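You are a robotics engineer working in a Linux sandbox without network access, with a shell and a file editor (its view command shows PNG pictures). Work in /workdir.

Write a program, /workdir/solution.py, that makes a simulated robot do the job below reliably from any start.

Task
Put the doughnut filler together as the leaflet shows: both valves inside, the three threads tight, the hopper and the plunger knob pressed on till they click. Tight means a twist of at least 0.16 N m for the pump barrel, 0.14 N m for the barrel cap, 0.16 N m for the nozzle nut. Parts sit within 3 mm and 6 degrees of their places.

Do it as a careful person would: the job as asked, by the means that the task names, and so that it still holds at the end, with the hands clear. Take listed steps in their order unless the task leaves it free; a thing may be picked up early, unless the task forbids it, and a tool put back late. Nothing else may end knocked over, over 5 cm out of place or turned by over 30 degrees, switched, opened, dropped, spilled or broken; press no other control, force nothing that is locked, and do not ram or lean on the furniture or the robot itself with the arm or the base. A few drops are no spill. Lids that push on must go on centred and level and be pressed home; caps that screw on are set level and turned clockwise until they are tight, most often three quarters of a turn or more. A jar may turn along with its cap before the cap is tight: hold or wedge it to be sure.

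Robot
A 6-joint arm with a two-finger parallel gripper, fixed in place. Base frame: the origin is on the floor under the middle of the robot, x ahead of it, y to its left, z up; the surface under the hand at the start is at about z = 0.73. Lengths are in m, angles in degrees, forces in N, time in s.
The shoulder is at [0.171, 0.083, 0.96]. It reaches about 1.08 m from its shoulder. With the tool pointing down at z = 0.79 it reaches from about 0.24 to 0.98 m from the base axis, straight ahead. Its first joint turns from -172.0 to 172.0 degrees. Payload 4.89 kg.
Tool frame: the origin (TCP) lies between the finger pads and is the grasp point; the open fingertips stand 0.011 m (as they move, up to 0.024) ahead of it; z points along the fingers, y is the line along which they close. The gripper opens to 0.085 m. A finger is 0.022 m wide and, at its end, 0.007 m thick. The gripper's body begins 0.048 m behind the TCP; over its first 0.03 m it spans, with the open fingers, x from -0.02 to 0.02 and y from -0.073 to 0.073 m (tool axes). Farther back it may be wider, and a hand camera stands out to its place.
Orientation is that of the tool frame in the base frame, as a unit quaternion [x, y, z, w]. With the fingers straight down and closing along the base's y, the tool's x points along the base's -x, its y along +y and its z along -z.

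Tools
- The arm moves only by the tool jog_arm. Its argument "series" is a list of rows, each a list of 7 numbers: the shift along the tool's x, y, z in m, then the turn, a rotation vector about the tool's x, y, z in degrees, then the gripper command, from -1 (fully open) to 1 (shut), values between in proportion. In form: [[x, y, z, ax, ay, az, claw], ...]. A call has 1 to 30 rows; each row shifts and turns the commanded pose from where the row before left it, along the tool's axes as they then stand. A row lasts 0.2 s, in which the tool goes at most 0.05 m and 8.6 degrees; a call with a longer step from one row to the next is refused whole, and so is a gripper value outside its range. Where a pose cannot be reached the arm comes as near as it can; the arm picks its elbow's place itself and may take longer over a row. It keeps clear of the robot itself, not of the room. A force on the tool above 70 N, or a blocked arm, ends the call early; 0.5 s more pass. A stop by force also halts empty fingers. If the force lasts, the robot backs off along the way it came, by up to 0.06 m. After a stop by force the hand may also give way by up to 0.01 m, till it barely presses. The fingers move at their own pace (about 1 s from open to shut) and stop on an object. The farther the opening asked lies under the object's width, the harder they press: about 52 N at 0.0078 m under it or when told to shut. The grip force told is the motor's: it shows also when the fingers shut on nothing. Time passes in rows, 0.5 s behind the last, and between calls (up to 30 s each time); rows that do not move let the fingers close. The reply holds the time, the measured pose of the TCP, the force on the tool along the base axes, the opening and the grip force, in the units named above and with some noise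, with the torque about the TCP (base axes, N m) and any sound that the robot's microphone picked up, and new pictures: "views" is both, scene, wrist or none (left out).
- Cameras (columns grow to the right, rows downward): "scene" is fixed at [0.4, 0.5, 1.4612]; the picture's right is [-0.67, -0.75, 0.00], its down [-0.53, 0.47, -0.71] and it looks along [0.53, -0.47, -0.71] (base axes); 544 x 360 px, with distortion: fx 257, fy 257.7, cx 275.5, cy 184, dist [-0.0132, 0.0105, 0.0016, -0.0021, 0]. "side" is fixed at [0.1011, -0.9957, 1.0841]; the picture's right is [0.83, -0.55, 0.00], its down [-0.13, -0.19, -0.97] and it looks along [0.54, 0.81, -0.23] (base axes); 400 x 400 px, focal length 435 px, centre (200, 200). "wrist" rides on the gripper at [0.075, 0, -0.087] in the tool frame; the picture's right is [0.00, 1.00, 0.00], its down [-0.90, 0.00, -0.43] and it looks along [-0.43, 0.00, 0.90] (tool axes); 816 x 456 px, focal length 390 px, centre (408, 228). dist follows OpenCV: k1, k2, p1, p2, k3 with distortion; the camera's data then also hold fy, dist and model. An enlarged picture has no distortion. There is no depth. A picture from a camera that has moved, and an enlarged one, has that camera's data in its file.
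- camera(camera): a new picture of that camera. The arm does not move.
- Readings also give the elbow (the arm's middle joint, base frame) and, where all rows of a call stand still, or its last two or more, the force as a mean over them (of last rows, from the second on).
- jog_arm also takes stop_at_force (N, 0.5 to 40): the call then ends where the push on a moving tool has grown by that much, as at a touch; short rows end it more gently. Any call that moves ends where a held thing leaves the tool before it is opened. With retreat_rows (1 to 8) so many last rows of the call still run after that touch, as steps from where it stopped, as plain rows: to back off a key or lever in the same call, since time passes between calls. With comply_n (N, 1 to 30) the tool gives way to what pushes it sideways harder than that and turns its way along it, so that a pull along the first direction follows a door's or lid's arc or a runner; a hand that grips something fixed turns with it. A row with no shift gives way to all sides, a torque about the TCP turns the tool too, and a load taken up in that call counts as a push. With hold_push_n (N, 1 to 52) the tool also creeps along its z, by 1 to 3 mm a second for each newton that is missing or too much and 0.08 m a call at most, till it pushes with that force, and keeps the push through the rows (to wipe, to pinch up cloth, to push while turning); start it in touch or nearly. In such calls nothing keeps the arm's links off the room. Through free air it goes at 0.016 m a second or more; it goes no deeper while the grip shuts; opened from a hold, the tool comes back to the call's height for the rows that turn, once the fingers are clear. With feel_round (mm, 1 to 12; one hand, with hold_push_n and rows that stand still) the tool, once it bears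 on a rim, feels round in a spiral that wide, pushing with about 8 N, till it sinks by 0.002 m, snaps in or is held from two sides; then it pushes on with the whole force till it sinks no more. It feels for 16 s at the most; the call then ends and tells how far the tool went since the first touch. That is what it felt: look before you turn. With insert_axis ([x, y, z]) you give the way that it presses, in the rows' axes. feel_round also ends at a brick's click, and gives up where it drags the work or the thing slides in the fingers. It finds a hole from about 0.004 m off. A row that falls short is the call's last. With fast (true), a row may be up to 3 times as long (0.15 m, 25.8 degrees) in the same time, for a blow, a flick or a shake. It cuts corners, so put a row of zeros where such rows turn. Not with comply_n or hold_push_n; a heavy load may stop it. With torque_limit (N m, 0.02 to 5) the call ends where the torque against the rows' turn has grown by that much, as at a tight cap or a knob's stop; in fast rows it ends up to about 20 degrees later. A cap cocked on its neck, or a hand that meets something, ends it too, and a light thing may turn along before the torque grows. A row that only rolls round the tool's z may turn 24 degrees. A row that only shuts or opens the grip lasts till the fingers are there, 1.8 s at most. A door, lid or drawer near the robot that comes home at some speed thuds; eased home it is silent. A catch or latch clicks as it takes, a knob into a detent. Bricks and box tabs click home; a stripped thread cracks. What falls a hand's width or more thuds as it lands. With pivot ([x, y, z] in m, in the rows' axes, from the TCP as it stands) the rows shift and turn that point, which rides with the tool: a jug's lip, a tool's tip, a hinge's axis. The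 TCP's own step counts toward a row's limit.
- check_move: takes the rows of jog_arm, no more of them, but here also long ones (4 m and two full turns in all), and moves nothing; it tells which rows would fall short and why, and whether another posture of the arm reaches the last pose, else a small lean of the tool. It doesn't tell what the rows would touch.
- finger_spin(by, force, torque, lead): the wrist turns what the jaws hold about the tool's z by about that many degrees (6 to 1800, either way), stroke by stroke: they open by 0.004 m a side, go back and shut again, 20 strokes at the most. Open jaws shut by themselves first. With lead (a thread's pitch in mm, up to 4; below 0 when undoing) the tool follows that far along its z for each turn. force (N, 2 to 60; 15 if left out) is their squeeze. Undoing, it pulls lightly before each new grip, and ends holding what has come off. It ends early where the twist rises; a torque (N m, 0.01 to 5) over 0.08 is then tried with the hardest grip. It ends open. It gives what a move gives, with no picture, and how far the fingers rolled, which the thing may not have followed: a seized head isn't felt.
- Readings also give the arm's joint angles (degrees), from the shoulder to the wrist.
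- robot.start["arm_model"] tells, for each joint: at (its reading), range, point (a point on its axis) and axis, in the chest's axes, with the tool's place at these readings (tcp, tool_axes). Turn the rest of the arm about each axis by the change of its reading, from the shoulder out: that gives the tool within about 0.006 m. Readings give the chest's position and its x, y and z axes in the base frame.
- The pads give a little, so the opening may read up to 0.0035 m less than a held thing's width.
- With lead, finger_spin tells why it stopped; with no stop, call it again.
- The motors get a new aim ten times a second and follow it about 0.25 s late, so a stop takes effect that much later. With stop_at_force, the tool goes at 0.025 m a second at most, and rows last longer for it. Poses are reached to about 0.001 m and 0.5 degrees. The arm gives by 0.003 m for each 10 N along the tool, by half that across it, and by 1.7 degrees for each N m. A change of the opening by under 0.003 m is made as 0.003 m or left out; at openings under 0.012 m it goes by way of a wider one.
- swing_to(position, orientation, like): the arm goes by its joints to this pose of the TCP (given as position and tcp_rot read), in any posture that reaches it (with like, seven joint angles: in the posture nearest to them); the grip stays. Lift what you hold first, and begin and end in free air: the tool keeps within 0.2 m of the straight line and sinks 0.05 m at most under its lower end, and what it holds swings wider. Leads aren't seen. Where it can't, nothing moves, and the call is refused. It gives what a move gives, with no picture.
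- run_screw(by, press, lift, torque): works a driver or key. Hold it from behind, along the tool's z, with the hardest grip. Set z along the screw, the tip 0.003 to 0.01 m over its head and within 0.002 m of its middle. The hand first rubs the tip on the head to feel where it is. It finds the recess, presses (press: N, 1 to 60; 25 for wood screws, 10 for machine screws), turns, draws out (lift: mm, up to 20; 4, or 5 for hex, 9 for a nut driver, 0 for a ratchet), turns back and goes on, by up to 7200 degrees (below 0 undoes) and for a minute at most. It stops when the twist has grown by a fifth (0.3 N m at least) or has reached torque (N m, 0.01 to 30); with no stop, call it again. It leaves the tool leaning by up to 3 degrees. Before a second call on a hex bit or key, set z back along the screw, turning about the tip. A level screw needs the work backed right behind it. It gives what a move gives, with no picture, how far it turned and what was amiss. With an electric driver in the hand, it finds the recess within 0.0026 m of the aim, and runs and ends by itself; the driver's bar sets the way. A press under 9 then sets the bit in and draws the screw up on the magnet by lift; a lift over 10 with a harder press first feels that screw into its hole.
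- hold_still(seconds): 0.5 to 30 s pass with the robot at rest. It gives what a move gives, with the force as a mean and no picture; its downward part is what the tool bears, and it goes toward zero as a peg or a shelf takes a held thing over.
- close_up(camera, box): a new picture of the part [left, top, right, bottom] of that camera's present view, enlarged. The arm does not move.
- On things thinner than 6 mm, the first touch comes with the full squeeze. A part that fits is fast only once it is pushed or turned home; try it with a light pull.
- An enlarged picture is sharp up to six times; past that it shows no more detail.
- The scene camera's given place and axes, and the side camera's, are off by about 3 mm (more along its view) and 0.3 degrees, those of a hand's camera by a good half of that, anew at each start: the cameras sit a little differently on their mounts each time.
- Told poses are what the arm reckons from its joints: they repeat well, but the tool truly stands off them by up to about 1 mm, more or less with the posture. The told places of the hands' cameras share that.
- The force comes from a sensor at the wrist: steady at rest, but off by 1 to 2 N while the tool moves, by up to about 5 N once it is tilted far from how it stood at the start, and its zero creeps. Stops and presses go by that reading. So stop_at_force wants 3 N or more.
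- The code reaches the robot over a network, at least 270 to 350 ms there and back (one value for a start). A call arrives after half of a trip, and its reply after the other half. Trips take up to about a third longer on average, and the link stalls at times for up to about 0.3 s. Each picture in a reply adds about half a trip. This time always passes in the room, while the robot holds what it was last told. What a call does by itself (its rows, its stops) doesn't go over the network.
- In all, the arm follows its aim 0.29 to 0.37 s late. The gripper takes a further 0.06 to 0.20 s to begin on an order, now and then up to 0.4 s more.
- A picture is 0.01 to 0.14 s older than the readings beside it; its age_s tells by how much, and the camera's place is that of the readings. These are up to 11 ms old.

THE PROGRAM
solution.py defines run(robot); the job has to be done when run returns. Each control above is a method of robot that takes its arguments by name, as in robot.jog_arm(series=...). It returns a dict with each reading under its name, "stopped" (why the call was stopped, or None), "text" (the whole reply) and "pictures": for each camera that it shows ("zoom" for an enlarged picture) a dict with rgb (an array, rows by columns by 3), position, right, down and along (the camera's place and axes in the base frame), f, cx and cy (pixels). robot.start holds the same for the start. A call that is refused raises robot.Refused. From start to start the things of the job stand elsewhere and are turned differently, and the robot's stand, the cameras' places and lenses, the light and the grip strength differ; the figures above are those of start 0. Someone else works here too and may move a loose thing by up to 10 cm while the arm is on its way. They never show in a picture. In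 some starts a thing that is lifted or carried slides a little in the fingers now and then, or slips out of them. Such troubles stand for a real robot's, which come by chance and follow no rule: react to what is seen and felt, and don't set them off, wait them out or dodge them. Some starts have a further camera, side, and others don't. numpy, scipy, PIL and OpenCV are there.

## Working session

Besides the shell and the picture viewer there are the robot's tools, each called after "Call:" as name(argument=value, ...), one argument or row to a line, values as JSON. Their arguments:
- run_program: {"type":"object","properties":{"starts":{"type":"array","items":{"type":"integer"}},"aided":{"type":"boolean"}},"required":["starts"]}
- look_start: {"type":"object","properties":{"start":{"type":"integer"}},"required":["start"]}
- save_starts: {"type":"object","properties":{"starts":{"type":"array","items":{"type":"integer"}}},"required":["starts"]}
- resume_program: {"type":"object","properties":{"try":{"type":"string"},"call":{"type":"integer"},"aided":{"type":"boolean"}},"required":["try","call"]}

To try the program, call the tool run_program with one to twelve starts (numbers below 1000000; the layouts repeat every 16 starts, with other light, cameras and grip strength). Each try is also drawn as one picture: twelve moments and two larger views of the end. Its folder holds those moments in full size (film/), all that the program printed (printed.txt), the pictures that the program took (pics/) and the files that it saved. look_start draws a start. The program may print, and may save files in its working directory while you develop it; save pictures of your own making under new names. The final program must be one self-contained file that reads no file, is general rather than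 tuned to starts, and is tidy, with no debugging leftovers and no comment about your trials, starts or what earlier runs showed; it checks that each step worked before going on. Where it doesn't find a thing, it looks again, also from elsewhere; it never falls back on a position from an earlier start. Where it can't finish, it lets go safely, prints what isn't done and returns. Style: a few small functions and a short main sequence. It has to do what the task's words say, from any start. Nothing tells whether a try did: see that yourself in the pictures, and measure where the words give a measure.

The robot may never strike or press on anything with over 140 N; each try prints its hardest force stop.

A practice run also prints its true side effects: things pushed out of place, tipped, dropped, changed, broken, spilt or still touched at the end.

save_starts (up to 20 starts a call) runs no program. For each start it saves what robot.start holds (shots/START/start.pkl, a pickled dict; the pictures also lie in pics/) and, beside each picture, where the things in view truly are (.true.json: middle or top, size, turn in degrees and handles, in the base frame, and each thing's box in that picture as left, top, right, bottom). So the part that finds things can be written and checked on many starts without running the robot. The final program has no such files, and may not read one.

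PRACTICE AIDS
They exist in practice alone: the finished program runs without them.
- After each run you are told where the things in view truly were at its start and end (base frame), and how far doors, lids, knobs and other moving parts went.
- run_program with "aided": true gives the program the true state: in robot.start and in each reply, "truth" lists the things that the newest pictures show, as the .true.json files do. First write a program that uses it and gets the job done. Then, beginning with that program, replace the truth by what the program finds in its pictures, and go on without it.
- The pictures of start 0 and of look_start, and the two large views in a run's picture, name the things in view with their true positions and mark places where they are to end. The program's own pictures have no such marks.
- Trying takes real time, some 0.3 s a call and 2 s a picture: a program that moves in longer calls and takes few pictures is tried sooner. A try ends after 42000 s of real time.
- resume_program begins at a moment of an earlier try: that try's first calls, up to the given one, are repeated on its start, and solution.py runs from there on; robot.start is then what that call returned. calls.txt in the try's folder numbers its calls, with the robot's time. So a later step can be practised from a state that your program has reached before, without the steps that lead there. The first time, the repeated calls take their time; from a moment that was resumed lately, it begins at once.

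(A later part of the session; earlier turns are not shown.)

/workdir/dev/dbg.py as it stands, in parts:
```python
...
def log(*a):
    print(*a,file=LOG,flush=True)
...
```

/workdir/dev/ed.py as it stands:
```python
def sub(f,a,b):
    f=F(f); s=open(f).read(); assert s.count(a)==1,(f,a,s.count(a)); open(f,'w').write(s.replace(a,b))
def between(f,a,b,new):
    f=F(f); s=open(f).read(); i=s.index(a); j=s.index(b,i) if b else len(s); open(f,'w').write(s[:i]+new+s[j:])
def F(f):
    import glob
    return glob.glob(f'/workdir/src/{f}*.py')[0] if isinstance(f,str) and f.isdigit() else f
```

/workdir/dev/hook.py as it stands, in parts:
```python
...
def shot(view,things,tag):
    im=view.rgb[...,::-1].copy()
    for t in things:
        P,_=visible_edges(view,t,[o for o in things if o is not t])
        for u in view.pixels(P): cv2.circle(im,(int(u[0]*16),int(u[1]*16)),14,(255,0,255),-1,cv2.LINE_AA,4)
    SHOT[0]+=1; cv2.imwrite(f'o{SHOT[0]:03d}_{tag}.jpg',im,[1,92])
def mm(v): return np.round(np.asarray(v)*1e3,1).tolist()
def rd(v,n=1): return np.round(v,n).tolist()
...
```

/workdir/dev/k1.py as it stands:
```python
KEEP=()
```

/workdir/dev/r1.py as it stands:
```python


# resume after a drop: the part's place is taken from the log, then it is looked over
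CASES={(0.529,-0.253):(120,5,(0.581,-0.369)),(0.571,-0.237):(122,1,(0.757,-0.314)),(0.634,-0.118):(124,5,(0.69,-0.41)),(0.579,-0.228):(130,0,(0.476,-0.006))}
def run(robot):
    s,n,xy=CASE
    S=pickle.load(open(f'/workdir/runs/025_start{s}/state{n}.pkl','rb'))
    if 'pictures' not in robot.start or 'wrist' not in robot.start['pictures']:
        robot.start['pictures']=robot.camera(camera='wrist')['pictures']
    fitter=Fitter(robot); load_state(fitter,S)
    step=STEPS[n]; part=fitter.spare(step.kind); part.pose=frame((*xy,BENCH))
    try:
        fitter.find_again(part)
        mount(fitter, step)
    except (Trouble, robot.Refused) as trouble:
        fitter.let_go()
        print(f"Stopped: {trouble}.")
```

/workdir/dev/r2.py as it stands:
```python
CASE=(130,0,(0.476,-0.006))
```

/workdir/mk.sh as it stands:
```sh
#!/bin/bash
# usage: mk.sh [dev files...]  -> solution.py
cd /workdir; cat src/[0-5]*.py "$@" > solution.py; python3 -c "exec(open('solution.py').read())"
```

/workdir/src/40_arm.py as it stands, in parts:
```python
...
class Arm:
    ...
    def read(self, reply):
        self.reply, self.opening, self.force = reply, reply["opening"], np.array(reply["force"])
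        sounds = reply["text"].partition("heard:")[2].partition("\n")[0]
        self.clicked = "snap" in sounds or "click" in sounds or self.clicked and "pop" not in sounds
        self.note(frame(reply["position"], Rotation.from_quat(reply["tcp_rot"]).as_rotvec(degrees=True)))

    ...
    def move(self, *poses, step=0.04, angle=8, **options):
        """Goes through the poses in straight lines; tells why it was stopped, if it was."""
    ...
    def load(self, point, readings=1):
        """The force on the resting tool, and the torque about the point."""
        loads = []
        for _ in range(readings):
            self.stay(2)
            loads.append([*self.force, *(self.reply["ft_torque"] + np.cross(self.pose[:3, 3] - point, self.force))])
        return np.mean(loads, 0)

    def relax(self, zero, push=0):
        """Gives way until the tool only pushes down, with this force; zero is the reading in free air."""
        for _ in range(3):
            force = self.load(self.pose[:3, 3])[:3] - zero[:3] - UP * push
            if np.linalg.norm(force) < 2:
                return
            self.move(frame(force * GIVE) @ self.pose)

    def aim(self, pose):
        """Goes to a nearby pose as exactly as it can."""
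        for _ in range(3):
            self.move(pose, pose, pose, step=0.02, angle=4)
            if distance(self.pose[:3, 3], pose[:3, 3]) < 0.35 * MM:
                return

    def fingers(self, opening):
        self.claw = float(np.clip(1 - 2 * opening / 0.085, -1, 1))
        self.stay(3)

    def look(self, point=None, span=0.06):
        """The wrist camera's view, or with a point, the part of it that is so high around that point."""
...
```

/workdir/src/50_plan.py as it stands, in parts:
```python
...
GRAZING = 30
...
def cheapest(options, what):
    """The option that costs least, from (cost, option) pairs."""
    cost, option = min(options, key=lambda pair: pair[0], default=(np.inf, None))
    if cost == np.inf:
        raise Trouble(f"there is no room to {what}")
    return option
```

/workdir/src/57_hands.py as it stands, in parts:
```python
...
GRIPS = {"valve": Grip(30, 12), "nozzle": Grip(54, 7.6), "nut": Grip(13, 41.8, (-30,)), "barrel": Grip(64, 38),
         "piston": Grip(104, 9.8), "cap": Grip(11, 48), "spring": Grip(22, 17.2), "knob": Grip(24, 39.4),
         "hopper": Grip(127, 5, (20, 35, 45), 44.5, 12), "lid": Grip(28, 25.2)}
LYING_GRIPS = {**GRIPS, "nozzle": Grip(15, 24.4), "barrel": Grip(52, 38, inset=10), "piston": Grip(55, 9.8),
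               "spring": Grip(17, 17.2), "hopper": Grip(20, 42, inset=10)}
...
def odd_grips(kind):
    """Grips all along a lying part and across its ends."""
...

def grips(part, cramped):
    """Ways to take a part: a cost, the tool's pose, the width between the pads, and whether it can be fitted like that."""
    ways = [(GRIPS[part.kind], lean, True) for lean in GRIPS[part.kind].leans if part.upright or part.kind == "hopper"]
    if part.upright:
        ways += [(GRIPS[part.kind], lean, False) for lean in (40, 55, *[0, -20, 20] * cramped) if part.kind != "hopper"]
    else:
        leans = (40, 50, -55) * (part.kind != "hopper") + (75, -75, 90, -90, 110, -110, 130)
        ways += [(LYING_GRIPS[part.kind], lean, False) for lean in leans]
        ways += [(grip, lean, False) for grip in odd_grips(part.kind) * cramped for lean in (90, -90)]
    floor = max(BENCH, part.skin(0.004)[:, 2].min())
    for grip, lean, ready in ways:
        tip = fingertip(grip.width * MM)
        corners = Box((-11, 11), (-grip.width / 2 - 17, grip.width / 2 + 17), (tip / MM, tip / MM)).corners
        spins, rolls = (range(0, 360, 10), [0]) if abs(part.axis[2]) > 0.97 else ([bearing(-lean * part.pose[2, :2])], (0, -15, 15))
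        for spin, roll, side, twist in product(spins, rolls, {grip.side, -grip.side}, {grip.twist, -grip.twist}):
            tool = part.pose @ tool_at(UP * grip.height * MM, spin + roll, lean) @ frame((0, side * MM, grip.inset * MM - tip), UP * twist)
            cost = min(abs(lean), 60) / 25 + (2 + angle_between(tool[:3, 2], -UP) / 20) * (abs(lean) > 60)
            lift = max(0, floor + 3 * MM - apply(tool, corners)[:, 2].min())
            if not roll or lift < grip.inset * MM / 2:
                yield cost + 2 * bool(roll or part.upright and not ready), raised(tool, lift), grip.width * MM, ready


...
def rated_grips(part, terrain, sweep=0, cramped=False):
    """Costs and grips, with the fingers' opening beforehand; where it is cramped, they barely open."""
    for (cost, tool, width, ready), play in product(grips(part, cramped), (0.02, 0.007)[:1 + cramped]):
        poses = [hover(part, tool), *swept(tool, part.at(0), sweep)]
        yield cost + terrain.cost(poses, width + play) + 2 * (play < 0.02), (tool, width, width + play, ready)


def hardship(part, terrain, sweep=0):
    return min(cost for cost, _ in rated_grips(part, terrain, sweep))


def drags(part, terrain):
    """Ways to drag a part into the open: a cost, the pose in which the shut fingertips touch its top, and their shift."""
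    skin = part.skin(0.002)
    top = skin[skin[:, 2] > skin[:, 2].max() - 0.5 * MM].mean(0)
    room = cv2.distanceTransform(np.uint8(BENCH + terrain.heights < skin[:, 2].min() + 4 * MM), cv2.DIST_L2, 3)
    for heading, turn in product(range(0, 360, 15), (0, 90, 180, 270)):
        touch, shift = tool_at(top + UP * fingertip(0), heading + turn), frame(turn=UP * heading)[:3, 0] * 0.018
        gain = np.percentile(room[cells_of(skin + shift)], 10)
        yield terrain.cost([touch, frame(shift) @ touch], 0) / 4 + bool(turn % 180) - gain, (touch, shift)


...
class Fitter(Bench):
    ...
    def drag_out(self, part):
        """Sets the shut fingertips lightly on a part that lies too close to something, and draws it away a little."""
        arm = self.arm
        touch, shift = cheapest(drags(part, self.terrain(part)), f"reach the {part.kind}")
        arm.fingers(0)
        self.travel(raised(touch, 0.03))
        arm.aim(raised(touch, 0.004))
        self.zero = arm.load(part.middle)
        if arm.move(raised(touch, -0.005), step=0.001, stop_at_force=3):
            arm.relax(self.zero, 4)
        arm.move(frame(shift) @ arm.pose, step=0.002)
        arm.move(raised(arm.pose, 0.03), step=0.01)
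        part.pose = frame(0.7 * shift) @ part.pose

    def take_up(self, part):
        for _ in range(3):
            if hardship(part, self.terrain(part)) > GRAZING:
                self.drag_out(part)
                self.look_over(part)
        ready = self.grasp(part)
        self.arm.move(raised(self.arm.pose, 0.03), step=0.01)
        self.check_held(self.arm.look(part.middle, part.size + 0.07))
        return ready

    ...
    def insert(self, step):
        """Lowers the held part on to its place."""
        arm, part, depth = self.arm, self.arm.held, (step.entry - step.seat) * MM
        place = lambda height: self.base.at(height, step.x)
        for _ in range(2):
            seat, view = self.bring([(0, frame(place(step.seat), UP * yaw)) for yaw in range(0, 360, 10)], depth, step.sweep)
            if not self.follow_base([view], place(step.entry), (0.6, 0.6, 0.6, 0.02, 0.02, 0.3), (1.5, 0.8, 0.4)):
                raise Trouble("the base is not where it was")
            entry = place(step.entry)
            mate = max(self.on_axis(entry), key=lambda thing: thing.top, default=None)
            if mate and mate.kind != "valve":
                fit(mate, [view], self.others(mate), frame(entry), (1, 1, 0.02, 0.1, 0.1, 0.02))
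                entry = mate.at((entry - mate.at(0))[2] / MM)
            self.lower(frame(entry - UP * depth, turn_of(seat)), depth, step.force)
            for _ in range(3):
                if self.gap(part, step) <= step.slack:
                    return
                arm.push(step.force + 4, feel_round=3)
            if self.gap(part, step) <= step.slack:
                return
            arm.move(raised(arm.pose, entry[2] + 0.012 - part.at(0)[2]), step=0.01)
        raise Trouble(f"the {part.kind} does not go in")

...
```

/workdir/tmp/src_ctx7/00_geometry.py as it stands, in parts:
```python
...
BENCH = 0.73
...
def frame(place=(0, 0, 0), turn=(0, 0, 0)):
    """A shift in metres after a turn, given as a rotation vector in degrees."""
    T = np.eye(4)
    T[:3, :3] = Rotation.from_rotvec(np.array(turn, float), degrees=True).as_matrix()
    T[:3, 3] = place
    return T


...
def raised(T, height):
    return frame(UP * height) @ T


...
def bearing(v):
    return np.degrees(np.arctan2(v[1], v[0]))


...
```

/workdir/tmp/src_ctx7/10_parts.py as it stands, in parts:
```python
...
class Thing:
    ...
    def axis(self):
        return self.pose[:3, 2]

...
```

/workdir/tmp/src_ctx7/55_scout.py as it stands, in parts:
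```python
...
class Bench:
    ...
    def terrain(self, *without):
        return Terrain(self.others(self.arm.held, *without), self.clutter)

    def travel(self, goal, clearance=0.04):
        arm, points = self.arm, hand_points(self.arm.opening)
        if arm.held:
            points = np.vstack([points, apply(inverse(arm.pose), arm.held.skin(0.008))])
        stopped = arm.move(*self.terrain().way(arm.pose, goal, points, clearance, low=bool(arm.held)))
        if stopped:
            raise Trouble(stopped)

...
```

```bash
cd /workdir && grep -v "check" runs/026_start130/log.txt | cut -c1-200 | head -60; ls runs/026_start130 | head -30
```

```text
  find valve 0.34 ([476.2, -6.1, 738.0], 101.0) 4
   fit#1 valve confirm 0.49 at [476.3, -5.8, 739.6] moved 1.6 tilt 101.6 colour True
   fit#2 valve confirm 0.57 at [476.4, -5.8, 740.0] moved 0.4 tilt 103.0 colour True
    ~ t395 z45.4 F[-0.4, -0.5, 0.8] w0.0/47 stopped in row 8: F
 dragged valve [463.8, -5.8, 740.0] t404 z74.0 F[-0.5, -0.3, 0.0] w0.0/46
   fit#3 valve confirm 0.16 at [463.5, -7.3, 739.5] moved 1.7 tilt 102.1 colour True
  !! fetch the valve is not where it was
CHECK valve False -27.7 tilt 102.1 t440 z127.2 F[-0.9, -0.4, 0.5] w85.2/0
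  find valve 0.26 ([475.9, -6.5, 748.0], 0.0) 4
   fit#6 valve confirm 0.21 at [474.2, -5.6, 748.0] moved 1.8 tilt 0.0 colour True
  find valve 0.25 ([483.5, -6.1, 738.5], 99.0) 3
   fit#7 valve confirm 0.57 at [483.5, -5.8, 739.4] moved 0.9 tilt 104.9 colour True
   fit#8 valve confirm 0.57 at [483.6, -5.8, 739.6] moved 0.2 tilt 104.6 colour True
    ~ t582 z45.3 F[-0.7, -0.3, 1.2] w0.0/47 stopped in row 9: F
 dragged valve [471.4, -2.5, 739.6] t591 z73.8 F[-0.4, -0.3, 0.0] w0.0/44
   fit#9 valve confirm 0.21 at [470.5, -4.3, 748.0] moved 8.6 tilt 0.0 colour True
  !! fetch the valve is not where it was
CHECK valve False -41.0 tilt 0.0 t627 z127.6 F[-0.8, -0.1, 0.5] w84.8/0
  find valve 0.27 ([475.9, -3.0, 748.0], 0.0) 4
   fit#12 valve confirm 0.3 at [480.4, -2.2, 739.0] moved 10.0 tilt 98.9 colour True
  find valve 0.26 ([483.5, -2.0, 739.4], 99.0) 3
   fit#13 valve confirm 0.6 at [483.3, -1.8, 739.2] moved 0.3 tilt 105.4 colour True
   fit#14 valve confirm 0.58 at [483.5, -2.2, 739.1] moved 0.4 tilt 104.3 colour True
    ~ t769 z45.2 F[-0.9, 0.0, 1.4] w0.0/47 stopped in row 8: F
 dragged valve [471.3, 1.1, 739.1] t778 z74.2 F[-1.2, 0.0, 0.2] w0.0/46
   fit#15 valve confirm 0.2 at [471.5, 0.8, 748.0] moved 8.9 tilt 0.0 colour True
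  !! fetch the valve is not where it was
CHECK valve False -40.9 tilt 0.0 t813 z126.0 F[-1.4, -0.2, 0.0] w85.2/0
  find valve 0.25 ([474.1, 0.8, 748.0], 0.0) 4
   fit#18 valve confirm 0.22 at [472.3, 1.6, 748.0] moved 1.9 tilt 0.0 colour True
  find valve 0.28 ([482.1, 2.1, 739.3], 99.0) 3
   fit#19 valve confirm 0.58 at [481.8, 2.1, 739.7] moved 0.5 tilt 104.3 colour True
   fit#20 valve confirm 0.57 at [481.8, 1.9, 740.3] moved 0.6 tilt 104.3 colour True
    ~ t953 z45.3 F[-1.2, 0.4, 1.0] w0.0/47 stopped in row 9: F
 dragged valve [469.6, 5.1, 740.3] t962 z74.4 F[-1.4, 0.1, 0.3] w0.0/46
   fit#21 valve confirm 0.21 at [468.8, 6.1, 748.0] moved 7.8 tilt 0.0 colour True
  !! fetch the valve is not where it was
CHECK valve False -40.9 tilt 0.0 t998 z126.6 F[-1.3, -0.2, 0.8] w85.2/0
  find valve 0.25 ([474.2, 8.5, 748.0], 0.0) 4
   fit#24 valve confirm 0.2 at [472.6, 9.5, 748.0] moved 2.0 tilt 0.0 colour True
  find valve 0.35 ([480.9, 9.1, 739.5], 102.0) 3
   fit#25 valve confirm 0.54 at [481.1, 9.2, 739.5] moved 0.3 tilt 103.9 colour True
   fit#26 valve confirm 0.52 at [481.1, 9.2, 739.1] moved 0.3 tilt 104.1 colour True
    ~ t1139 z45.3 F[-1.2, 0.1, 1.3] w0.0/47 stopped in row 7: F
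 dragged valve [468.9, 12.5, 739.1] t1148 z74.1 F[-1.4, 0.3, 0.6] w0.0/41
   fit#27 valve confirm 0.2 at [469.3, 14.0, 748.0] moved 9.0 tilt 0.0 colour True
  !! fetch the valve is not where it was
CHECK valve False -40.9 tilt 0.0 t1184 z126.7 F[-1.6, -0.2, 1.2] w84.8/0
  find valve 0.26 ([474.1, 16.7, 748.0], 0.0) 4
   fit#30 valve confirm 0.18 at [474.3, 17.6, 748.0] moved 0.9 tilt 0.0 colour True
  find valve 0.27 ([481.8, 16.9, 739.4], 99.0) 3
   fit#31 valve confirm 0.55 at [481.7, 17.0, 739.4] moved 0.1 tilt 104.7 colour True
   fit#32 valve confirm 0.56 at [481.6, 16.7, 739.2] moved 0.3 tilt 104.8 colour True
    ~ t1326 z45.3 F[-1.5, 0.3, 1.1] w0.0/47 stopped in row 9: F
 dragged valve [469.5, 20.0, 739.2] t1335 z74.3 F[-1.0, 0.1, -0.2] w0.0/44
   fit#33 valve confirm 0.2 at [468.6, 20.1, 748.0] moved 8.8 tilt 0.0 colour True
  !! fetch the valve is not where it was
CHECK valve False -40.9 tilt 0.0 t1371 z126.9 F[-1.7, -0.2, 0.4] w85.2/0
  find valve 0.27 ([481.5, 21.1, 737.4], 97.0) 4
   fit#36 valve confirm 0.54 at [481.2, 21.3, 739.8] moved 2.4 tilt 104.3 colour True
calls.txt
film
film.png
log.txt
o001_valve_confirm.jpg
o002_valve_confirm.jpg
o003_valve_confirm.jpg
o004_valve_check.jpg
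o005_valve_check.jpg
o006_valve_confirm.jpg
o007_valve_confirm.jpg
o008_valve_confirm.jpg
o009_valve_confirm.jpg
o010_valve_check.jpg
o011_valve_check.jpg
o012_valve_confirm.jpg
o013_valve_confirm.jpg
o014_valve_confirm.jpg
o015_valve_confirm.jpg
o016_valve_check.jpg
o017_valve_check.jpg
o018_valve_confirm.jpg
o019_valve_confirm.jpg
o020_valve_confirm.jpg
o021_valve_confirm.jpg
o022_valve_check.jpg
o023_valve_check.jpg
o024_valve_confirm.jpg
o025_valve_confirm.jpg
o026_valve_confirm.jpg
```

```bash
cd /workdir && cat > dev/r3.py <<'E'

def drag_out(self, part):
    arm = self.arm
    touch, shift = cheapest(drags(part, self.terrain(part)), f"reach the {part.kind}")
    log('touch',mm(touch[:3,3]),'shift',mm(shift),'axis',rd(part.axis,2),'toolx',rd(touch[:3,0],2))
    arm.fingers(0)
    self.travel(raised(touch, 0.03))
    arm.aim(raised(touch, 0.004))
    self.zero = arm.load(part.middle)
    def snap(tag):
        L=arm.load(part.middle)-self.zero; log(tag,mm(arm.pose[:3,3]),rd(L[:3])); shot(arm.look(part.middle,0.07),[part],tag)
    snap('above')
    if arm.move(raised(touch, -0.005), step=0.001, stop_at_force=3):
        snap('stop')
        arm.relax(self.zero, 4)
    snap('pressed')
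    for k in range(6):
        arm.move(frame(shift/6) @ arm.pose, step=0.002); snap('drag')
    arm.move(raised(arm.pose, 0.03), step=0.01); snap('up')
    raise SystemExit
Fitter.drag_out=drag_out
E
./mk.sh dev/hook.py dev/dbg.py dev/k1.py dev/r1.py dev/r2.py dev/r3.py
```

```text
(no output)
```

Call:
resume_program(
  try="025_start130",
  call=141,
)

```text
start 130: the program ran to its end; ended at 437 s after 73 calls; force stops 0; side effects: none; picture: runs/027_start130/film.png
truly, at the start (base frame, m): filler base middle [0.579, -0.228, 0.76], turned -90.0 degrees; valve middle [0.392, 0.01, 0.748], turned 29.0 degrees; valve middle [0.349, -0.273, 0.748], turned -141.0 degrees; piston middle [0.603, -0.472, 0.791], turned -114.0 degrees; return spring middle [0.536, -0.427, 0.745], turned -17.0 degrees; filling nozzle middle [0.624, -0.549, 0.772], turned 135.0 degrees; hopper lid middle [0.417, 0.131, 0.747], turned -74.0 degrees; pump barrel middle [0.712, -0.604, 0.749], turned 18.0 degrees; barrel cap middle [0.452, -0.468, 0.738], turned 174.0 degrees; plunger knob middle [0.68, -0.344, 0.744], turned -8.0 degrees; nozzle nut middle [0.408, -0.337, 0.738], turned 144.0 degrees; hopper middle [0.648, -0.006, 0.802], turned -86.0 degrees
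truly, at the end (base frame, m): filler base middle [0.579, -0.228, 0.76], turned -90.0 degrees; valve middle [0.484, -0.004, 0.739], turned 75.0 degrees; valve middle [0.58, -0.153, 0.789], turned -111.0 degrees; piston middle [0.603, -0.472, 0.791], turned -114.0 degrees; return spring middle [0.536, -0.427, 0.745], turned -17.0 degrees; filling nozzle middle [0.624, -0.549, 0.772], turned 135.0 degrees; hopper lid middle [0.417, 0.131, 0.747], turned -74.0 degrees; pump barrel middle [0.712, -0.604, 0.749], turned 18.0 degrees; barrel cap middle [0.452, -0.468, 0.738], turned 174.0 degrees; plunger knob middle [0.68, -0.344, 0.744], turned -8.0 degrees; nozzle nut middle [0.408, -0.337, 0.738], turned 144.0 degrees; hopper middle [0.648, -0.006, 0.802], turned -86.0 degrees; draining board middle [0.604, -0.021, 0.739], turned -86.0 degrees
```

```bash
cd /workdir && cut -c1-200 runs/027_start130/log.txt; python3 - <<'E'
import cv2,numpy as np,glob
fs=sorted(glob.glob('runs/027_start130/o*.jpg'))[2:]
ims=[cv2.resize(cv2.imread(f),(408,228)) for f in fs]
while len(ims)%3: ims.append(ims[0]*0)
cv2.imwrite('tmp/a.png',np.vstack([np.hstack(ims[i:i+3]) for i in range(0,len(ims),3)]))
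E
```

```text
  find valve 0.34 ([476.3, -6.1, 738.0], 100.0) 4
   fit#1 valve confirm 0.57 at [476.5, -5.8, 739.5] moved 1.4 tilt 103.9 colour True
   fit#2 valve confirm 0.6 at [476.3, -5.9, 739.7] moved 0.3 tilt 104.4 colour True
touch [469.9, -6.5, 776.5] shift [-18.0, 0.0, 0.0] axis [0.96, 0.09, -0.25] toolx [-1.0, 0.0, -0.0]
above [469.9, -6.7, 780.7] [-0.2, 0.0, -0.1]
    ~ t394 z45.3 F[-0.6, -0.3, 0.9] w0.0/47 stopped in row 9: F
stop [469.9, -6.7, 775.3] [-0.2, 0.1, 0.1]
pressed [469.9, -6.7, 775.1] [-0.4, 0.2, 2.8]
drag [466.9, -7.2, 775.0] [0.3, 0.4, 2.3]
drag [463.9, -6.6, 775.2] [0.4, 0.1, 2.5]
drag [460.5, -7.3, 775.2] [0.3, 0.2, 2.7]
drag [457.8, -6.4, 774.8] [-0.2, 0.1, 2.5]
drag [454.6, -6.9, 774.5] [0.4, 0.4, -0.2]
drag [452.3, -6.9, 774.5] [0.2, 0.0, -0.3]
up [451.7, -6.6, 804.4] [-0.1, 0.3, -0.3]
```

View /workdir/tmp/a.png

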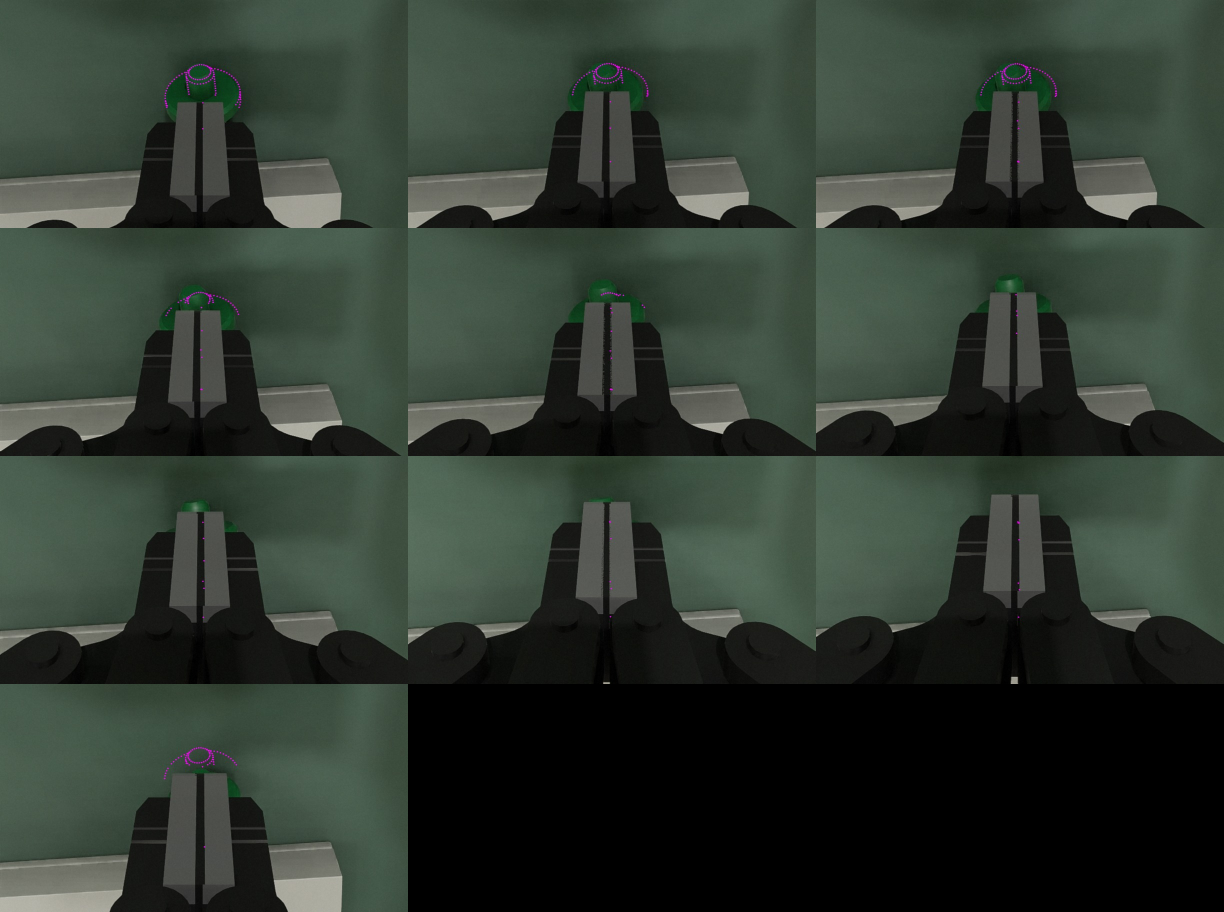

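```bash
cd /workdir && python3 - <<'E'
exec(open('/workdir/dev/ed.py').read())
sub('57','''    for heading, turn in product(range(0, 360, 15), (0, 90, 180, 270)):
''','''    headings = range(0, 360, 15) if abs(part.axis[2]) > 0.97 else bearing(part.axis) + np.array([-90, 90])
    for heading, turn in product(headings, (0, 90, 180, 270)):
''')
sub('57','Ways to drag a part into the open','Ways to drag or roll a part into the open')
sub('57','frame(0.7 * shift)','frame(0.6 * shift)')
E
./mk.sh dev/hook.py dev/dbg.py dev/k1.py dev/r1.py dev/r2.py dev/r3.py
```

```text
(no output)
```

Call:
resume_program(
  try="025_start130",
  call=141,
)

```text
start 130: the program ran to its end; ended at 445 s after 74 calls; force stops 0; side effects: none; picture: runs/028_start130/film.png
truly, at the start (base frame, m): filler base middle [0.579, -0.228, 0.76], turned -90.0 degrees; valve middle [0.392, 0.01, 0.748], turned 29.0 degrees; valve middle [0.349, -0.273, 0.748], turned -141.0 degrees; piston middle [0.603, -0.472, 0.791], turned -114.0 degrees; return spring middle [0.536, -0.427, 0.745], turned -17.0 degrees; filling nozzle middle [0.624, -0.549, 0.772], turned 135.0 degrees; hopper lid middle [0.417, 0.131, 0.747], turned -74.0 degrees; pump barrel middle [0.712, -0.604, 0.749], turned 18.0 degrees; barrel cap middle [0.452, -0.468, 0.738], turned 174.0 degrees; plunger knob middle [0.68, -0.344, 0.744], turned -8.0 degrees; nozzle nut middle [0.408, -0.337, 0.738], turned 144.0 degrees; hopper middle [0.648, -0.006, 0.802], turned -86.0 degrees
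truly, at the end (base frame, m): filler base middle [0.579, -0.228, 0.76], turned -90.0 degrees; valve middle [0.477, 0.008, 0.739], turned 85.0 degrees; valve middle [0.58, -0.153, 0.789], turned -111.0 degrees; piston middle [0.603, -0.472, 0.791], turned -114.0 degrees; return spring middle [0.536, -0.427, 0.745], turned -17.0 degrees; filling nozzle middle [0.624, -0.549, 0.772], turned 135.0 degrees; hopper lid middle [0.417, 0.131, 0.747], turned -74.0 degrees; pump barrel middle [0.712, -0.604, 0.749], turned 18.0 degrees; barrel cap middle [0.452, -0.468, 0.738], turned 174.0 degrees; plunger knob middle [0.68, -0.344, 0.744], turned -8.0 degrees; nozzle nut middle [0.408, -0.337, 0.738], turned 144.0 degrees; hopper middle [0.648, -0.006, 0.802], turned -86.0 degrees; draining board middle [0.604, -0.021, 0.739], turned -86.0 degrees
```

```bash
cd /workdir && cut -c1-200 runs/028_start130/log.txt; python3 - <<'E'
import cv2,numpy as np,glob
fs=sorted(glob.glob('runs/028_start130/o*.jpg'))[3:]
ims=[cv2.resize(cv2.imread(f),(408,228)) for f in fs]
while len(ims)%3: ims.append(ims[0]*0)
cv2.imwrite('tmp/a.png',np.vstack([np.hstack(ims[i:i+3]) for i in range(0,len(ims),3)]))
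E
```

```text
  find valve 0.34 ([476.4, -6.0, 738.2], 100.0) 4
   fit#1 valve confirm 0.59 at [476.5, -5.8, 739.5] moved 1.3 tilt 104.1 colour True
   fit#2 valve confirm 0.6 at [476.4, -6.0, 739.4] moved 0.2 tilt 104.4 colour True
touch [469.9, -6.6, 776.2] shift [-1.7, 17.9, 0.0] axis [0.96, 0.09, -0.25] toolx [-0.09, 1.0, -0.0]
above [470.0, -6.4, 780.2] [0.2, -0.3, -0.3]
    ~ t402 z45.2 F[-0.7, -0.3, 1.1] w0.0/46 stopped in row 8: F
stop [470.4, -6.5, 775.2] [0.0, 0.0, 0.1]
pressed [470.4, -6.5, 775.0] [-0.3, 0.2, 2.2]
drag [470.3, -2.9, 775.2] [-0.1, -0.6, 2.1]
drag [469.9, -0.2, 775.0] [-0.3, -0.4, 1.5]
drag [469.8, 2.7, 774.8] [0.3, -0.8, 2.2]
drag [469.5, 6.0, 774.8] [0.2, -0.4, 2.1]
drag [468.9, 8.5, 775.2] [0.0, -0.8, 2.5]
drag [468.8, 11.5, 775.0] [0.4, -0.2, 2.1]
up [468.6, 11.7, 803.7] [-0.1, -0.1, -1.1]
```

```bash
cd /workdir && python3 - <<'E'
exec(open('/workdir/dev/ed.py').read())
between('57','def hardship(','def drags(','''def hardship(part, terrain, sweep=0, cramped=False):
    return min(cost for cost, _ in rated_grips(part, terrain, sweep, cramped))


''')
sub('57','''        for _ in range(3):
            if hardship(part, self.terrain(part)) > GRAZING:
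''','''        for _ in range(2):
            if all(hardship(part, self.terrain(part), cramped=cramped) > GRAZING for cramped in (False, True)):
''')
E
./mk.sh dev/hook.py dev/dbg.py dev/k1.py dev/r1.py dev/r2.py
```

```text
(no output)
```

Call:
resume_program(
  try="025_start130",
  call=141,
)

```text
start 130: the program crashed; ended at 380 s after 28 calls; force stops 0; side effects: none; picture: runs/029_start130/film.png
truly, at the start (base frame, m): filler base middle [0.579, -0.228, 0.76], turned -90.0 degrees; valve middle [0.392, 0.01, 0.748], turned 29.0 degrees; valve middle [0.349, -0.273, 0.748], turned -141.0 degrees; piston middle [0.603, -0.472, 0.791], turned -114.0 degrees; return spring middle [0.536, -0.427, 0.745], turned -17.0 degrees; filling nozzle middle [0.624, -0.549, 0.772], turned 135.0 degrees; hopper lid middle [0.417, 0.131, 0.747], turned -74.0 degrees; pump barrel middle [0.712, -0.604, 0.749], turned 18.0 degrees; barrel cap middle [0.452, -0.468, 0.738], turned 174.0 degrees; plunger knob middle [0.68, -0.344, 0.744], turned -8.0 degrees; nozzle nut middle [0.408, -0.337, 0.738], turned 144.0 degrees; hopper middle [0.648, -0.006, 0.802], turned -86.0 degrees
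truly, at the end (base frame, m): filler base middle [0.579, -0.228, 0.76], turned -90.0 degrees; valve middle [0.477, -0.005, 0.739], turned 78.0 degrees; valve middle [0.58, -0.153, 0.789], turned -111.0 degrees; piston middle [0.603, -0.472, 0.791], turned -114.0 degrees; return spring middle [0.536, -0.427, 0.745], turned -17.0 degrees; filling nozzle middle [0.624, -0.549, 0.772], turned 135.0 degrees; hopper lid middle [0.417, 0.131, 0.747], turned -74.0 degrees; pump barrel middle [0.712, -0.604, 0.749], turned 18.0 degrees; barrel cap middle [0.452, -0.468, 0.738], turned 174.0 degrees; plunger knob middle [0.68, -0.344, 0.744], turned -8.0 degrees; nozzle nut middle [0.408, -0.337, 0.738], turned 144.0 degrees; hopper middle [0.648, -0.006, 0.802], turned -86.0 degrees; draining board middle [0.604, -0.021, 0.739], turned -86.0 degrees
Traceback (most recent call last):
  File "solution.py", line 1474, in run
    mount(fitter, step)
    ~~~~~^^^^^^^^^^^^^^
  File "solution.py", line 1459, in mount
    _mount(f,step); keep_state(f)
    ~~~~~~^^^^^^^^
  File "solution.py", line 1343, in mount
    fitter.fetch(part)
    ~~~~~~~~~~~~^^^^^^
  File "solution.py", line 1406, in w
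    try: r=g(self,*a,**k)
           ~^^^^^^^^^^^^^
  File "solution.py", line 1108, in fetch
    if self.take_up(part):
       ~~~~~~~~~~~~^^^^^^
  File "solution.py", line 1098, in take_up
    ready = self.grasp(part)
  File "solution.py", line 1406, in w
    try: r=g(self,*a,**k)
           ~^^^^^^^^^^^^^
  File "solution.py", line 1038, in grasp
    tool, width, opening, ready = cheapest(rated_grips(part, terrain, sweep, hardship(part, terrain, sweep) > GRAZING), f"take the {part.kind}")
                                  ~~~~~~~~^^^^^^^^^^^^^^^^^^^^^^^^^^^^^^^^^^^^^^^^^^^^^^^^^^^^^^^^^^^^^^^^^^^^^^^^^^^^^^^^^^^^^^^^^^^^^^^^^^^^^^
  File "solution.py", line 787, in cheapest
    cost, option = min(options, key=lambda pair: pair[0], default=(np.inf, None))
                   ~~~^^^^^^^^^^^^^^^^^^^^^^^^^^^^^^^^^^^^^^^^^^^^^^^^^^^^^^^^^^^
  File "solution.py", line 1000, in rated_grips
    for (cost, tool, width, ready), play in product(grips(part, cramped), (0.02, 0.007)[:1 + cramped]):
                                            ~~~~~~~^^^^^^^^^^^^^^^^^^^^^^^^^^^^^^^^^^^^^^^^^^^^^^^^^^^
  File "solution.py", line 979, in grips
    ways += [(grip, lean, False) for grip in odd_grips(part.kind) * cramped for lean in (90, -90)]
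                                             ~~~~~~~~~~~~~~~~~~~~~^~~~~~~~~
TypeError: can't multiply sequence by non-int of type 'numpy.bool'
```

```bash
cd /workdir && grep -v " check " runs/029_start130/log.txt | cut -c1-200 | head -50; echo "CASE=(122,1,(0.757,-0.314))" > dev/r2.py; ./mk.sh dev/hook.py dev/dbg.py dev/k1.py dev/r1.py dev/r2.py
```

```text
  find valve 0.38 ([476.3, -6.2, 737.6], 100.0) 4
   fit#1 valve confirm 0.54 at [476.3, -6.2, 739.3] moved 1.6 tilt 103.1 colour True
   fit#2 valve confirm 0.6 at [476.4, -5.9, 739.6] moved 0.4 tilt 104.3 colour True
```

Call:
resume_program(
  try="025_start122",
  call=256,
)

```text
start 122: the program crashed; ended at 611 s after 49 calls; force stops 0; side effects: none; picture: runs/030_start122/film.png
truly, at the start (base frame, m): filler base middle [0.571, -0.237, 0.76], turned -90.0 degrees; valve middle [0.463, 0.021, 0.748], turned 104.0 degrees; valve middle [0.669, -0.062, 0.748], turned -112.0 degrees; piston middle [0.705, -0.376, 0.791], turned -113.0 degrees; return spring middle [0.568, -0.489, 0.745], turned -139.0 degrees; filling nozzle middle [0.402, -0.233, 0.772], turned 16.0 degrees; hopper lid middle [0.348, 0.143, 0.747], turned -99.0 degrees; pump barrel middle [0.691, -0.228, 0.749], turned 143.0 degrees; barrel cap middle [0.779, -0.555, 0.738], turned 105.0 degrees; plunger knob middle [0.465, -0.346, 0.744], turned 178.0 degrees; nozzle nut middle [0.661, -0.464, 0.738], turned -10.0 degrees; hopper middle [0.437, -0.071, 0.77], turned -12.0 degrees; draining board middle [0.598, 0.04, 0.739], turned -90.0 degrees; leaflet middle [0.861, -0.233, 0.863], turned -88.0 degrees; piston holder middle [0.705, -0.376, 0.741], turned -113.0 degrees
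truly, at the end (base frame, m): filler base middle [0.571, -0.237, 0.76], turned -90.0 degrees; valve middle [0.571, -0.161, 0.789], turned 6.0 degrees; valve middle [0.747, -0.314, 0.739], turned 34.0 degrees; piston middle [0.705, -0.376, 0.791], turned -113.0 degrees; return spring middle [0.568, -0.489, 0.745], turned -139.0 degrees; filling nozzle middle [0.402, -0.233, 0.772], turned 16.0 degrees; hopper lid middle [0.348, 0.143, 0.747], turned -99.0 degrees; pump barrel middle [0.716, -0.194, 0.749], turned 53.0 degrees; barrel cap middle [0.779, -0.555, 0.738], turned 105.0 degrees; plunger knob middle [0.465, -0.346, 0.744], turned 178.0 degrees; nozzle nut middle [0.661, -0.464, 0.738], turned -10.0 degrees; hopper middle [0.437, -0.071, 0.77], turned -12.0 degrees; piston holder middle [0.705, -0.376, 0.741], turned -113.0 degrees; leaflet middle [0.861, -0.233, 0.863], turned -88.0 degrees; order ticket middle [0.548, -0.618, 0.769], turned -90.0 degrees; ticket holder middle [0.548, -0.618, 0.742], turned -90.0 degrees
Traceback (most recent call last):
  File "solution.py", line 1474, in run
    mount(fitter, step)
    ~~~~~^^^^^^^^^^^^^^
  File "solution.py", line 1459, in mount
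    _mount(f,step); keep_state(f)
    ~~~~~~^^^^^^^^
  File "solution.py", line 1343, in mount
    fitter.fetch(part)
    ~~~~~~~~~~~~^^^^^^
  File "solution.py", line 1406, in w
    try: r=g(self,*a,**k)
           ~^^^^^^^^^^^^^
  File "solution.py", line 1108, in fetch
    if self.take_up(part):
       ~~~~~~~~~~~~^^^^^^
  File "solution.py", line 1098, in take_up
    ready = self.grasp(part)
  File "solution.py", line 1406, in w
    try: r=g(self,*a,**k)
           ~^^^^^^^^^^^^^
  File "solution.py", line 1038, in grasp
    tool, width, opening, ready = cheapest(rated_grips(part, terrain, sweep, hardship(part, terrain, sweep) > GRAZING), f"take the {part.kind}")
                                  ~~~~~~~~^^^^^^^^^^^^^^^^^^^^^^^^^^^^^^^^^^^^^^^^^^^^^^^^^^^^^^^^^^^^^^^^^^^^^^^^^^^^^^^^^^^^^^^^^^^^^^^^^^^^^^
  File "solution.py", line 787, in cheapest
    cost, option = min(options, key=lambda pair: pair[0], default=(np.inf, None))
                   ~~~^^^^^^^^^^^^^^^^^^^^^^^^^^^^^^^^^^^^^^^^^^^^^^^^^^^^^^^^^^^
  File "solution.py", line 1000, in rated_grips
    for (cost, tool, width, ready), play in product(grips(part, cramped), (0.02, 0.007)[:1 + cramped]):
                                            ~~~~~~~^^^^^^^^^^^^^^^^^^^^^^^^^^^^^^^^^^^^^^^^^^^^^^^^^^^
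  File "solution.py", line 979, in grips
    ways += [(grip, lean, False) for grip in odd_grips(part.kind) * cramped for lean in (90, -90)]
                                             ~~~~~~~~~~~~~~~~~~~~~^~~~~~~~~
TypeError: can't multiply sequence by non-int of type 'numpy.bool'
```

```bash
cd /workdir && grep -v " check " runs/030_start122/log.txt | cut -c1-200 | head -50
```

```text
  find valve 0.44 ([757.3, -314.1, 739.3], 102.0) 4
   fit#1 valve confirm 0.51 at [757.4, -314.1, 739.3] moved 0.2 tilt 101.1 colour True
   fit#2 valve confirm 0.58 at [757.4, -314.5, 739.2] moved 0.4 tilt 103.2 colour True
    ~ t585 z45.9 F[0.0, 0.1, 0.0] w0.0/33 stopped in row 8: F
 dragged valve [746.6, -313.9, 739.2] t596 z74.3 F[-0.1, 0.4, -0.8] w0.0/32
   fit#3 valve confirm 0.56 at [747.0, -315.1, 738.5] moved 1.4 tilt 104.3 colour True
```

```bash
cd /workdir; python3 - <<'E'
exec(open('/workdir/dev/ed.py').read())
between('57','def grips(part, cramped):','    floor = max(BENCH','''def ways_to_take(part, cramped):
    """Grips and their leans, and whether the part can be fitted when held like that."""
    usual, hopper = GRIPS[part.kind], part.kind == "hopper"
    if part.upright or hopper:
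        yield from ((usual, lean, True) for lean in usual.leans)
    if part.upright and not hopper:
        yield from ((usual, lean, False) for lean in ((40, 55, 0, -20, 20) if cramped else (40, 55)))
    if not part.upright:
        leans = (75, -75, 90, -90, 110, -110, 130) + (() if hopper else (40, 50, -55))
        yield from ((LYING_GRIPS[part.kind], lean, False) for lean in leans)
        yield from ((grip, lean, False) for grip in odd_grips(part.kind) for lean in (90, -90) if cramped)


def grips(part, cramped):
    """For each way to take a part: a cost, the tool's pose, the width between the pads, and whether it can be fitted."""
''')
sub('57','for grip, lean, ready in ways:','for grip, lean, ready in ways_to_take(part, cramped):')
sub('57','(0.02, 0.007)[:1 + cramped]','(0.02, 0.007) if cramped else [0.02]')
E
sed -n 1,75p src/57_hands.py; ./mk.sh dev/hook.py dev/dbg.py dev/k1.py dev/r1.py dev/r2.py
```

```text
# ---------------------------------------------------------------- taking, carrying and fitting parts

# The fingers' middle line crosses the part's axis at height, or passes it at side, and ends inset beyond (mm).
# With a twist of 90 degrees they close along the axis.
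Grip = namedtuple("Grip", "height width leans side inset twist", defaults=((0, 10, 20), 0, 7, 0))
GRIPS = {"valve": Grip(30, 12), "nozzle": Grip(54, 7.6), "nut": Grip(13, 41.8, (-30,)), "barrel": Grip(64, 38),
         "piston": Grip(104, 9.8), "cap": Grip(11, 48), "spring": Grip(22, 17.2), "knob": Grip(24, 39.4),
         "hopper": Grip(127, 5, (20, 35, 45), 44.5, 12), "lid": Grip(28, 25.2)}
LYING_GRIPS = {**GRIPS, "nozzle": Grip(15, 24.4), "barrel": Grip(52, 38, inset=10), "piston": Grip(55, 9.8),
               "spring": Grip(17, 17.2), "hopper": Grip(20, 42, inset=10)}
SWEEP, PITCH, TWIST = 120, 2 * MM, 0.25


def odd_grips(kind):
    """Grips all along a lying part and across its ends."""
    skin = SOLIDS[kind][0].skin(0.002) / MM
    length, girth = skin[:, 2].max(), lambda height, reach: 2 * skin[np.abs(skin[:, 2] - height) < reach, 0].max()
    along = [Grip(h, girth(h, 13)) for h in np.arange(-3, length + 5, 6) if girth(h, 13) < girth(h, 7) + 2]
    across = [Grip(length / 2, length, side=side, twist=90) for side in (0, 7) if kind != "spring"]
    return [grip for grip in along + across if grip.width < 78]


def ways_to_take(part, cramped):
    """Grips and their leans, and whether the part can be fitted when held like that."""
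    usual, hopper = GRIPS[part.kind], part.kind == "hopper"
    if part.upright or hopper:
        yield from ((usual, lean, True) for lean in usual.leans)
    if part.upright and not hopper:
        yield from ((usual, lean, False) for lean in ((40, 55, 0, -20, 20) if cramped else (40, 55)))
    if not part.upright:
        leans = (75, -75, 90, -90, 110, -110, 130) + (() if hopper else (40, 50, -55))
        yield from ((LYING_GRIPS[part.kind], lean, False) for lean in leans)
        yield from ((grip, lean, False) for grip in odd_grips(part.kind) for lean in (90, -90) if cramped)


def grips(part, cramped):
    """For each way to take a part: a cost, the tool's pose, the width between the pads, and whether it can be fitted."""
    floor = max(BENCH, part.skin(0.004)[:, 2].min())
    for grip, lean, ready in ways_to_take(part, cramped):
        tip = fingertip(grip.width * MM)
        corners = Box((-11, 11), (-grip.width / 2 - 17, grip.width / 2 + 17), (tip / MM, tip / MM)).corners
        spins, rolls = (range(0, 360, 10), [0]) if abs(part.axis[2]) > 0.97 else ([bearing(-lean * part.pose[2, :2])], (0, -15, 15))
        for spin, roll, side, twist in product(spins, rolls, {grip.side, -grip.side}, {grip.twist, -grip.twist}):
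            tool = part.pose @ tool_at(UP * grip.height * MM, spin + roll, lean) @ frame((0, side * MM, grip.inset * MM - tip), UP * twist)
            cost = min(abs(lean), 60) / 25 + (2 + angle_between(tool[:3, 2], -UP) / 20) * (abs(lean) > 60)
            lift = max(0, floor + 3 * MM - apply(tool, corners)[:, 2].min())
            if not roll or lift < grip.inset * MM / 2:
                yield cost + 2 * bool(roll or part.upright and not ready), raised(tool, lift), grip.width * MM, ready


def hover(part, tool):
    """Where the tool waits before it takes the part."""
    return tool @ frame(-UP * max(part.top + 0.035 - tool[2, 3], 0.04) / max(-tool[2, 2], 0.75))


def rated_grips(part, terrain, sweep=0, cramped=False):
    """Costs and grips, with the fingers' opening beforehand; where it is cramped, they barely open."""
    for (cost, tool, width, ready), play in product(grips(part, cramped), (0.02, 0.007) if cramped else [0.02]):
        poses = [hover(part, tool), *swept(tool, part.at(0), sweep)]
        yield cost + terrain.cost(poses, width + play) + 2 * (play < 0.02), (tool, width, width + play, ready)


def hardship(part, terrain, sweep=0, cramped=False):
    return min(cost for cost, _ in rated_grips(part, terrain, sweep, cramped))


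def drags(part, terrain):
    """Ways to drag or roll a part into the open: a cost, the pose in which the shut fingertips touch its top, and their shift."""
    skin = part.skin(0.002)
    top = skin[skin[:, 2] > skin[:, 2].max() - 0.5 * MM].mean(0)
    room = cv2.distanceTransform(np.uint8(BENCH + terrain.heights < skin[:, 2].min() + 4 * MM), cv2.DIST_L2, 3)
    headings = range(0, 360, 15) if abs(part.axis[2]) > 0.97 else bearing(part.axis) + np.array([-90, 90])
    for heading, turn in product(headings, (0, 90, 180, 270)):
```

Call:
resume_program(
  try="025_start122",
  call=256,
)

```text
start 122: the program ran to its end; ended at 1447 s after 456 calls; force stops 0; side effects: none; picture: runs/031_start122/film.png
truly, at the start (base frame, m): filler base middle [0.571, -0.237, 0.76], turned -90.0 degrees; valve middle [0.463, 0.021, 0.748], turned 104.0 degrees; valve middle [0.669, -0.062, 0.748], turned -112.0 degrees; piston middle [0.705, -0.376, 0.791], turned -113.0 degrees; return spring middle [0.568, -0.489, 0.745], turned -139.0 degrees; filling nozzle middle [0.402, -0.233, 0.772], turned 16.0 degrees; hopper lid middle [0.348, 0.143, 0.747], turned -99.0 degrees; pump barrel middle [0.691, -0.228, 0.749], turned 143.0 degrees; barrel cap middle [0.779, -0.555, 0.738], turned 105.0 degrees; plunger knob middle [0.465, -0.346, 0.744], turned 178.0 degrees; nozzle nut middle [0.661, -0.464, 0.738], turned -10.0 degrees; hopper middle [0.437, -0.071, 0.77], turned -12.0 degrees; draining board middle [0.598, 0.04, 0.739], turned -90.0 degrees; leaflet middle [0.861, -0.233, 0.863], turned -88.0 degrees; piston holder middle [0.705, -0.376, 0.741], turned -113.0 degrees
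truly, at the end (base frame, m): filler base middle [0.571, -0.237, 0.76], turned -90.0 degrees; valve middle [0.571, -0.161, 0.789], turned 6.0 degrees; valve middle [0.572, -0.321, 0.789], turned 42.0 degrees; piston middle [0.705, -0.376, 0.791], turned -113.0 degrees; return spring middle [0.568, -0.489, 0.745], turned -139.0 degrees; filling nozzle middle [0.402, -0.233, 0.772], turned 16.0 degrees; hopper lid middle [0.348, 0.143, 0.747], turned -99.0 degrees; pump barrel middle [0.716, -0.194, 0.749], turned 53.0 degrees; barrel cap middle [0.779, -0.555, 0.738], turned 105.0 degrees; plunger knob middle [0.465, -0.346, 0.744], turned 178.0 degrees; nozzle nut middle [0.661, -0.464, 0.738], turned -10.0 degrees; hopper middle [0.437, -0.071, 0.77], turned -12.0 degrees; piston holder middle [0.705, -0.376, 0.741], turned -113.0 degrees; leaflet middle [0.861, -0.233, 0.863], turned -88.0 degrees; order ticket middle [0.548, -0.618, 0.769], turned -90.0 degrees; ticket holder middle [0.548, -0.618, 0.742], turned -90.0 degrees
valve: the fingers missed the valve
valve: the fingers missed the valve
valve: the fingers missed the valve
valve: the fingers missed the valve
valve: the fingers missed the valve
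valve: stopped in row 6: the held thing left the tool; the commanded pose is now the measured one
```

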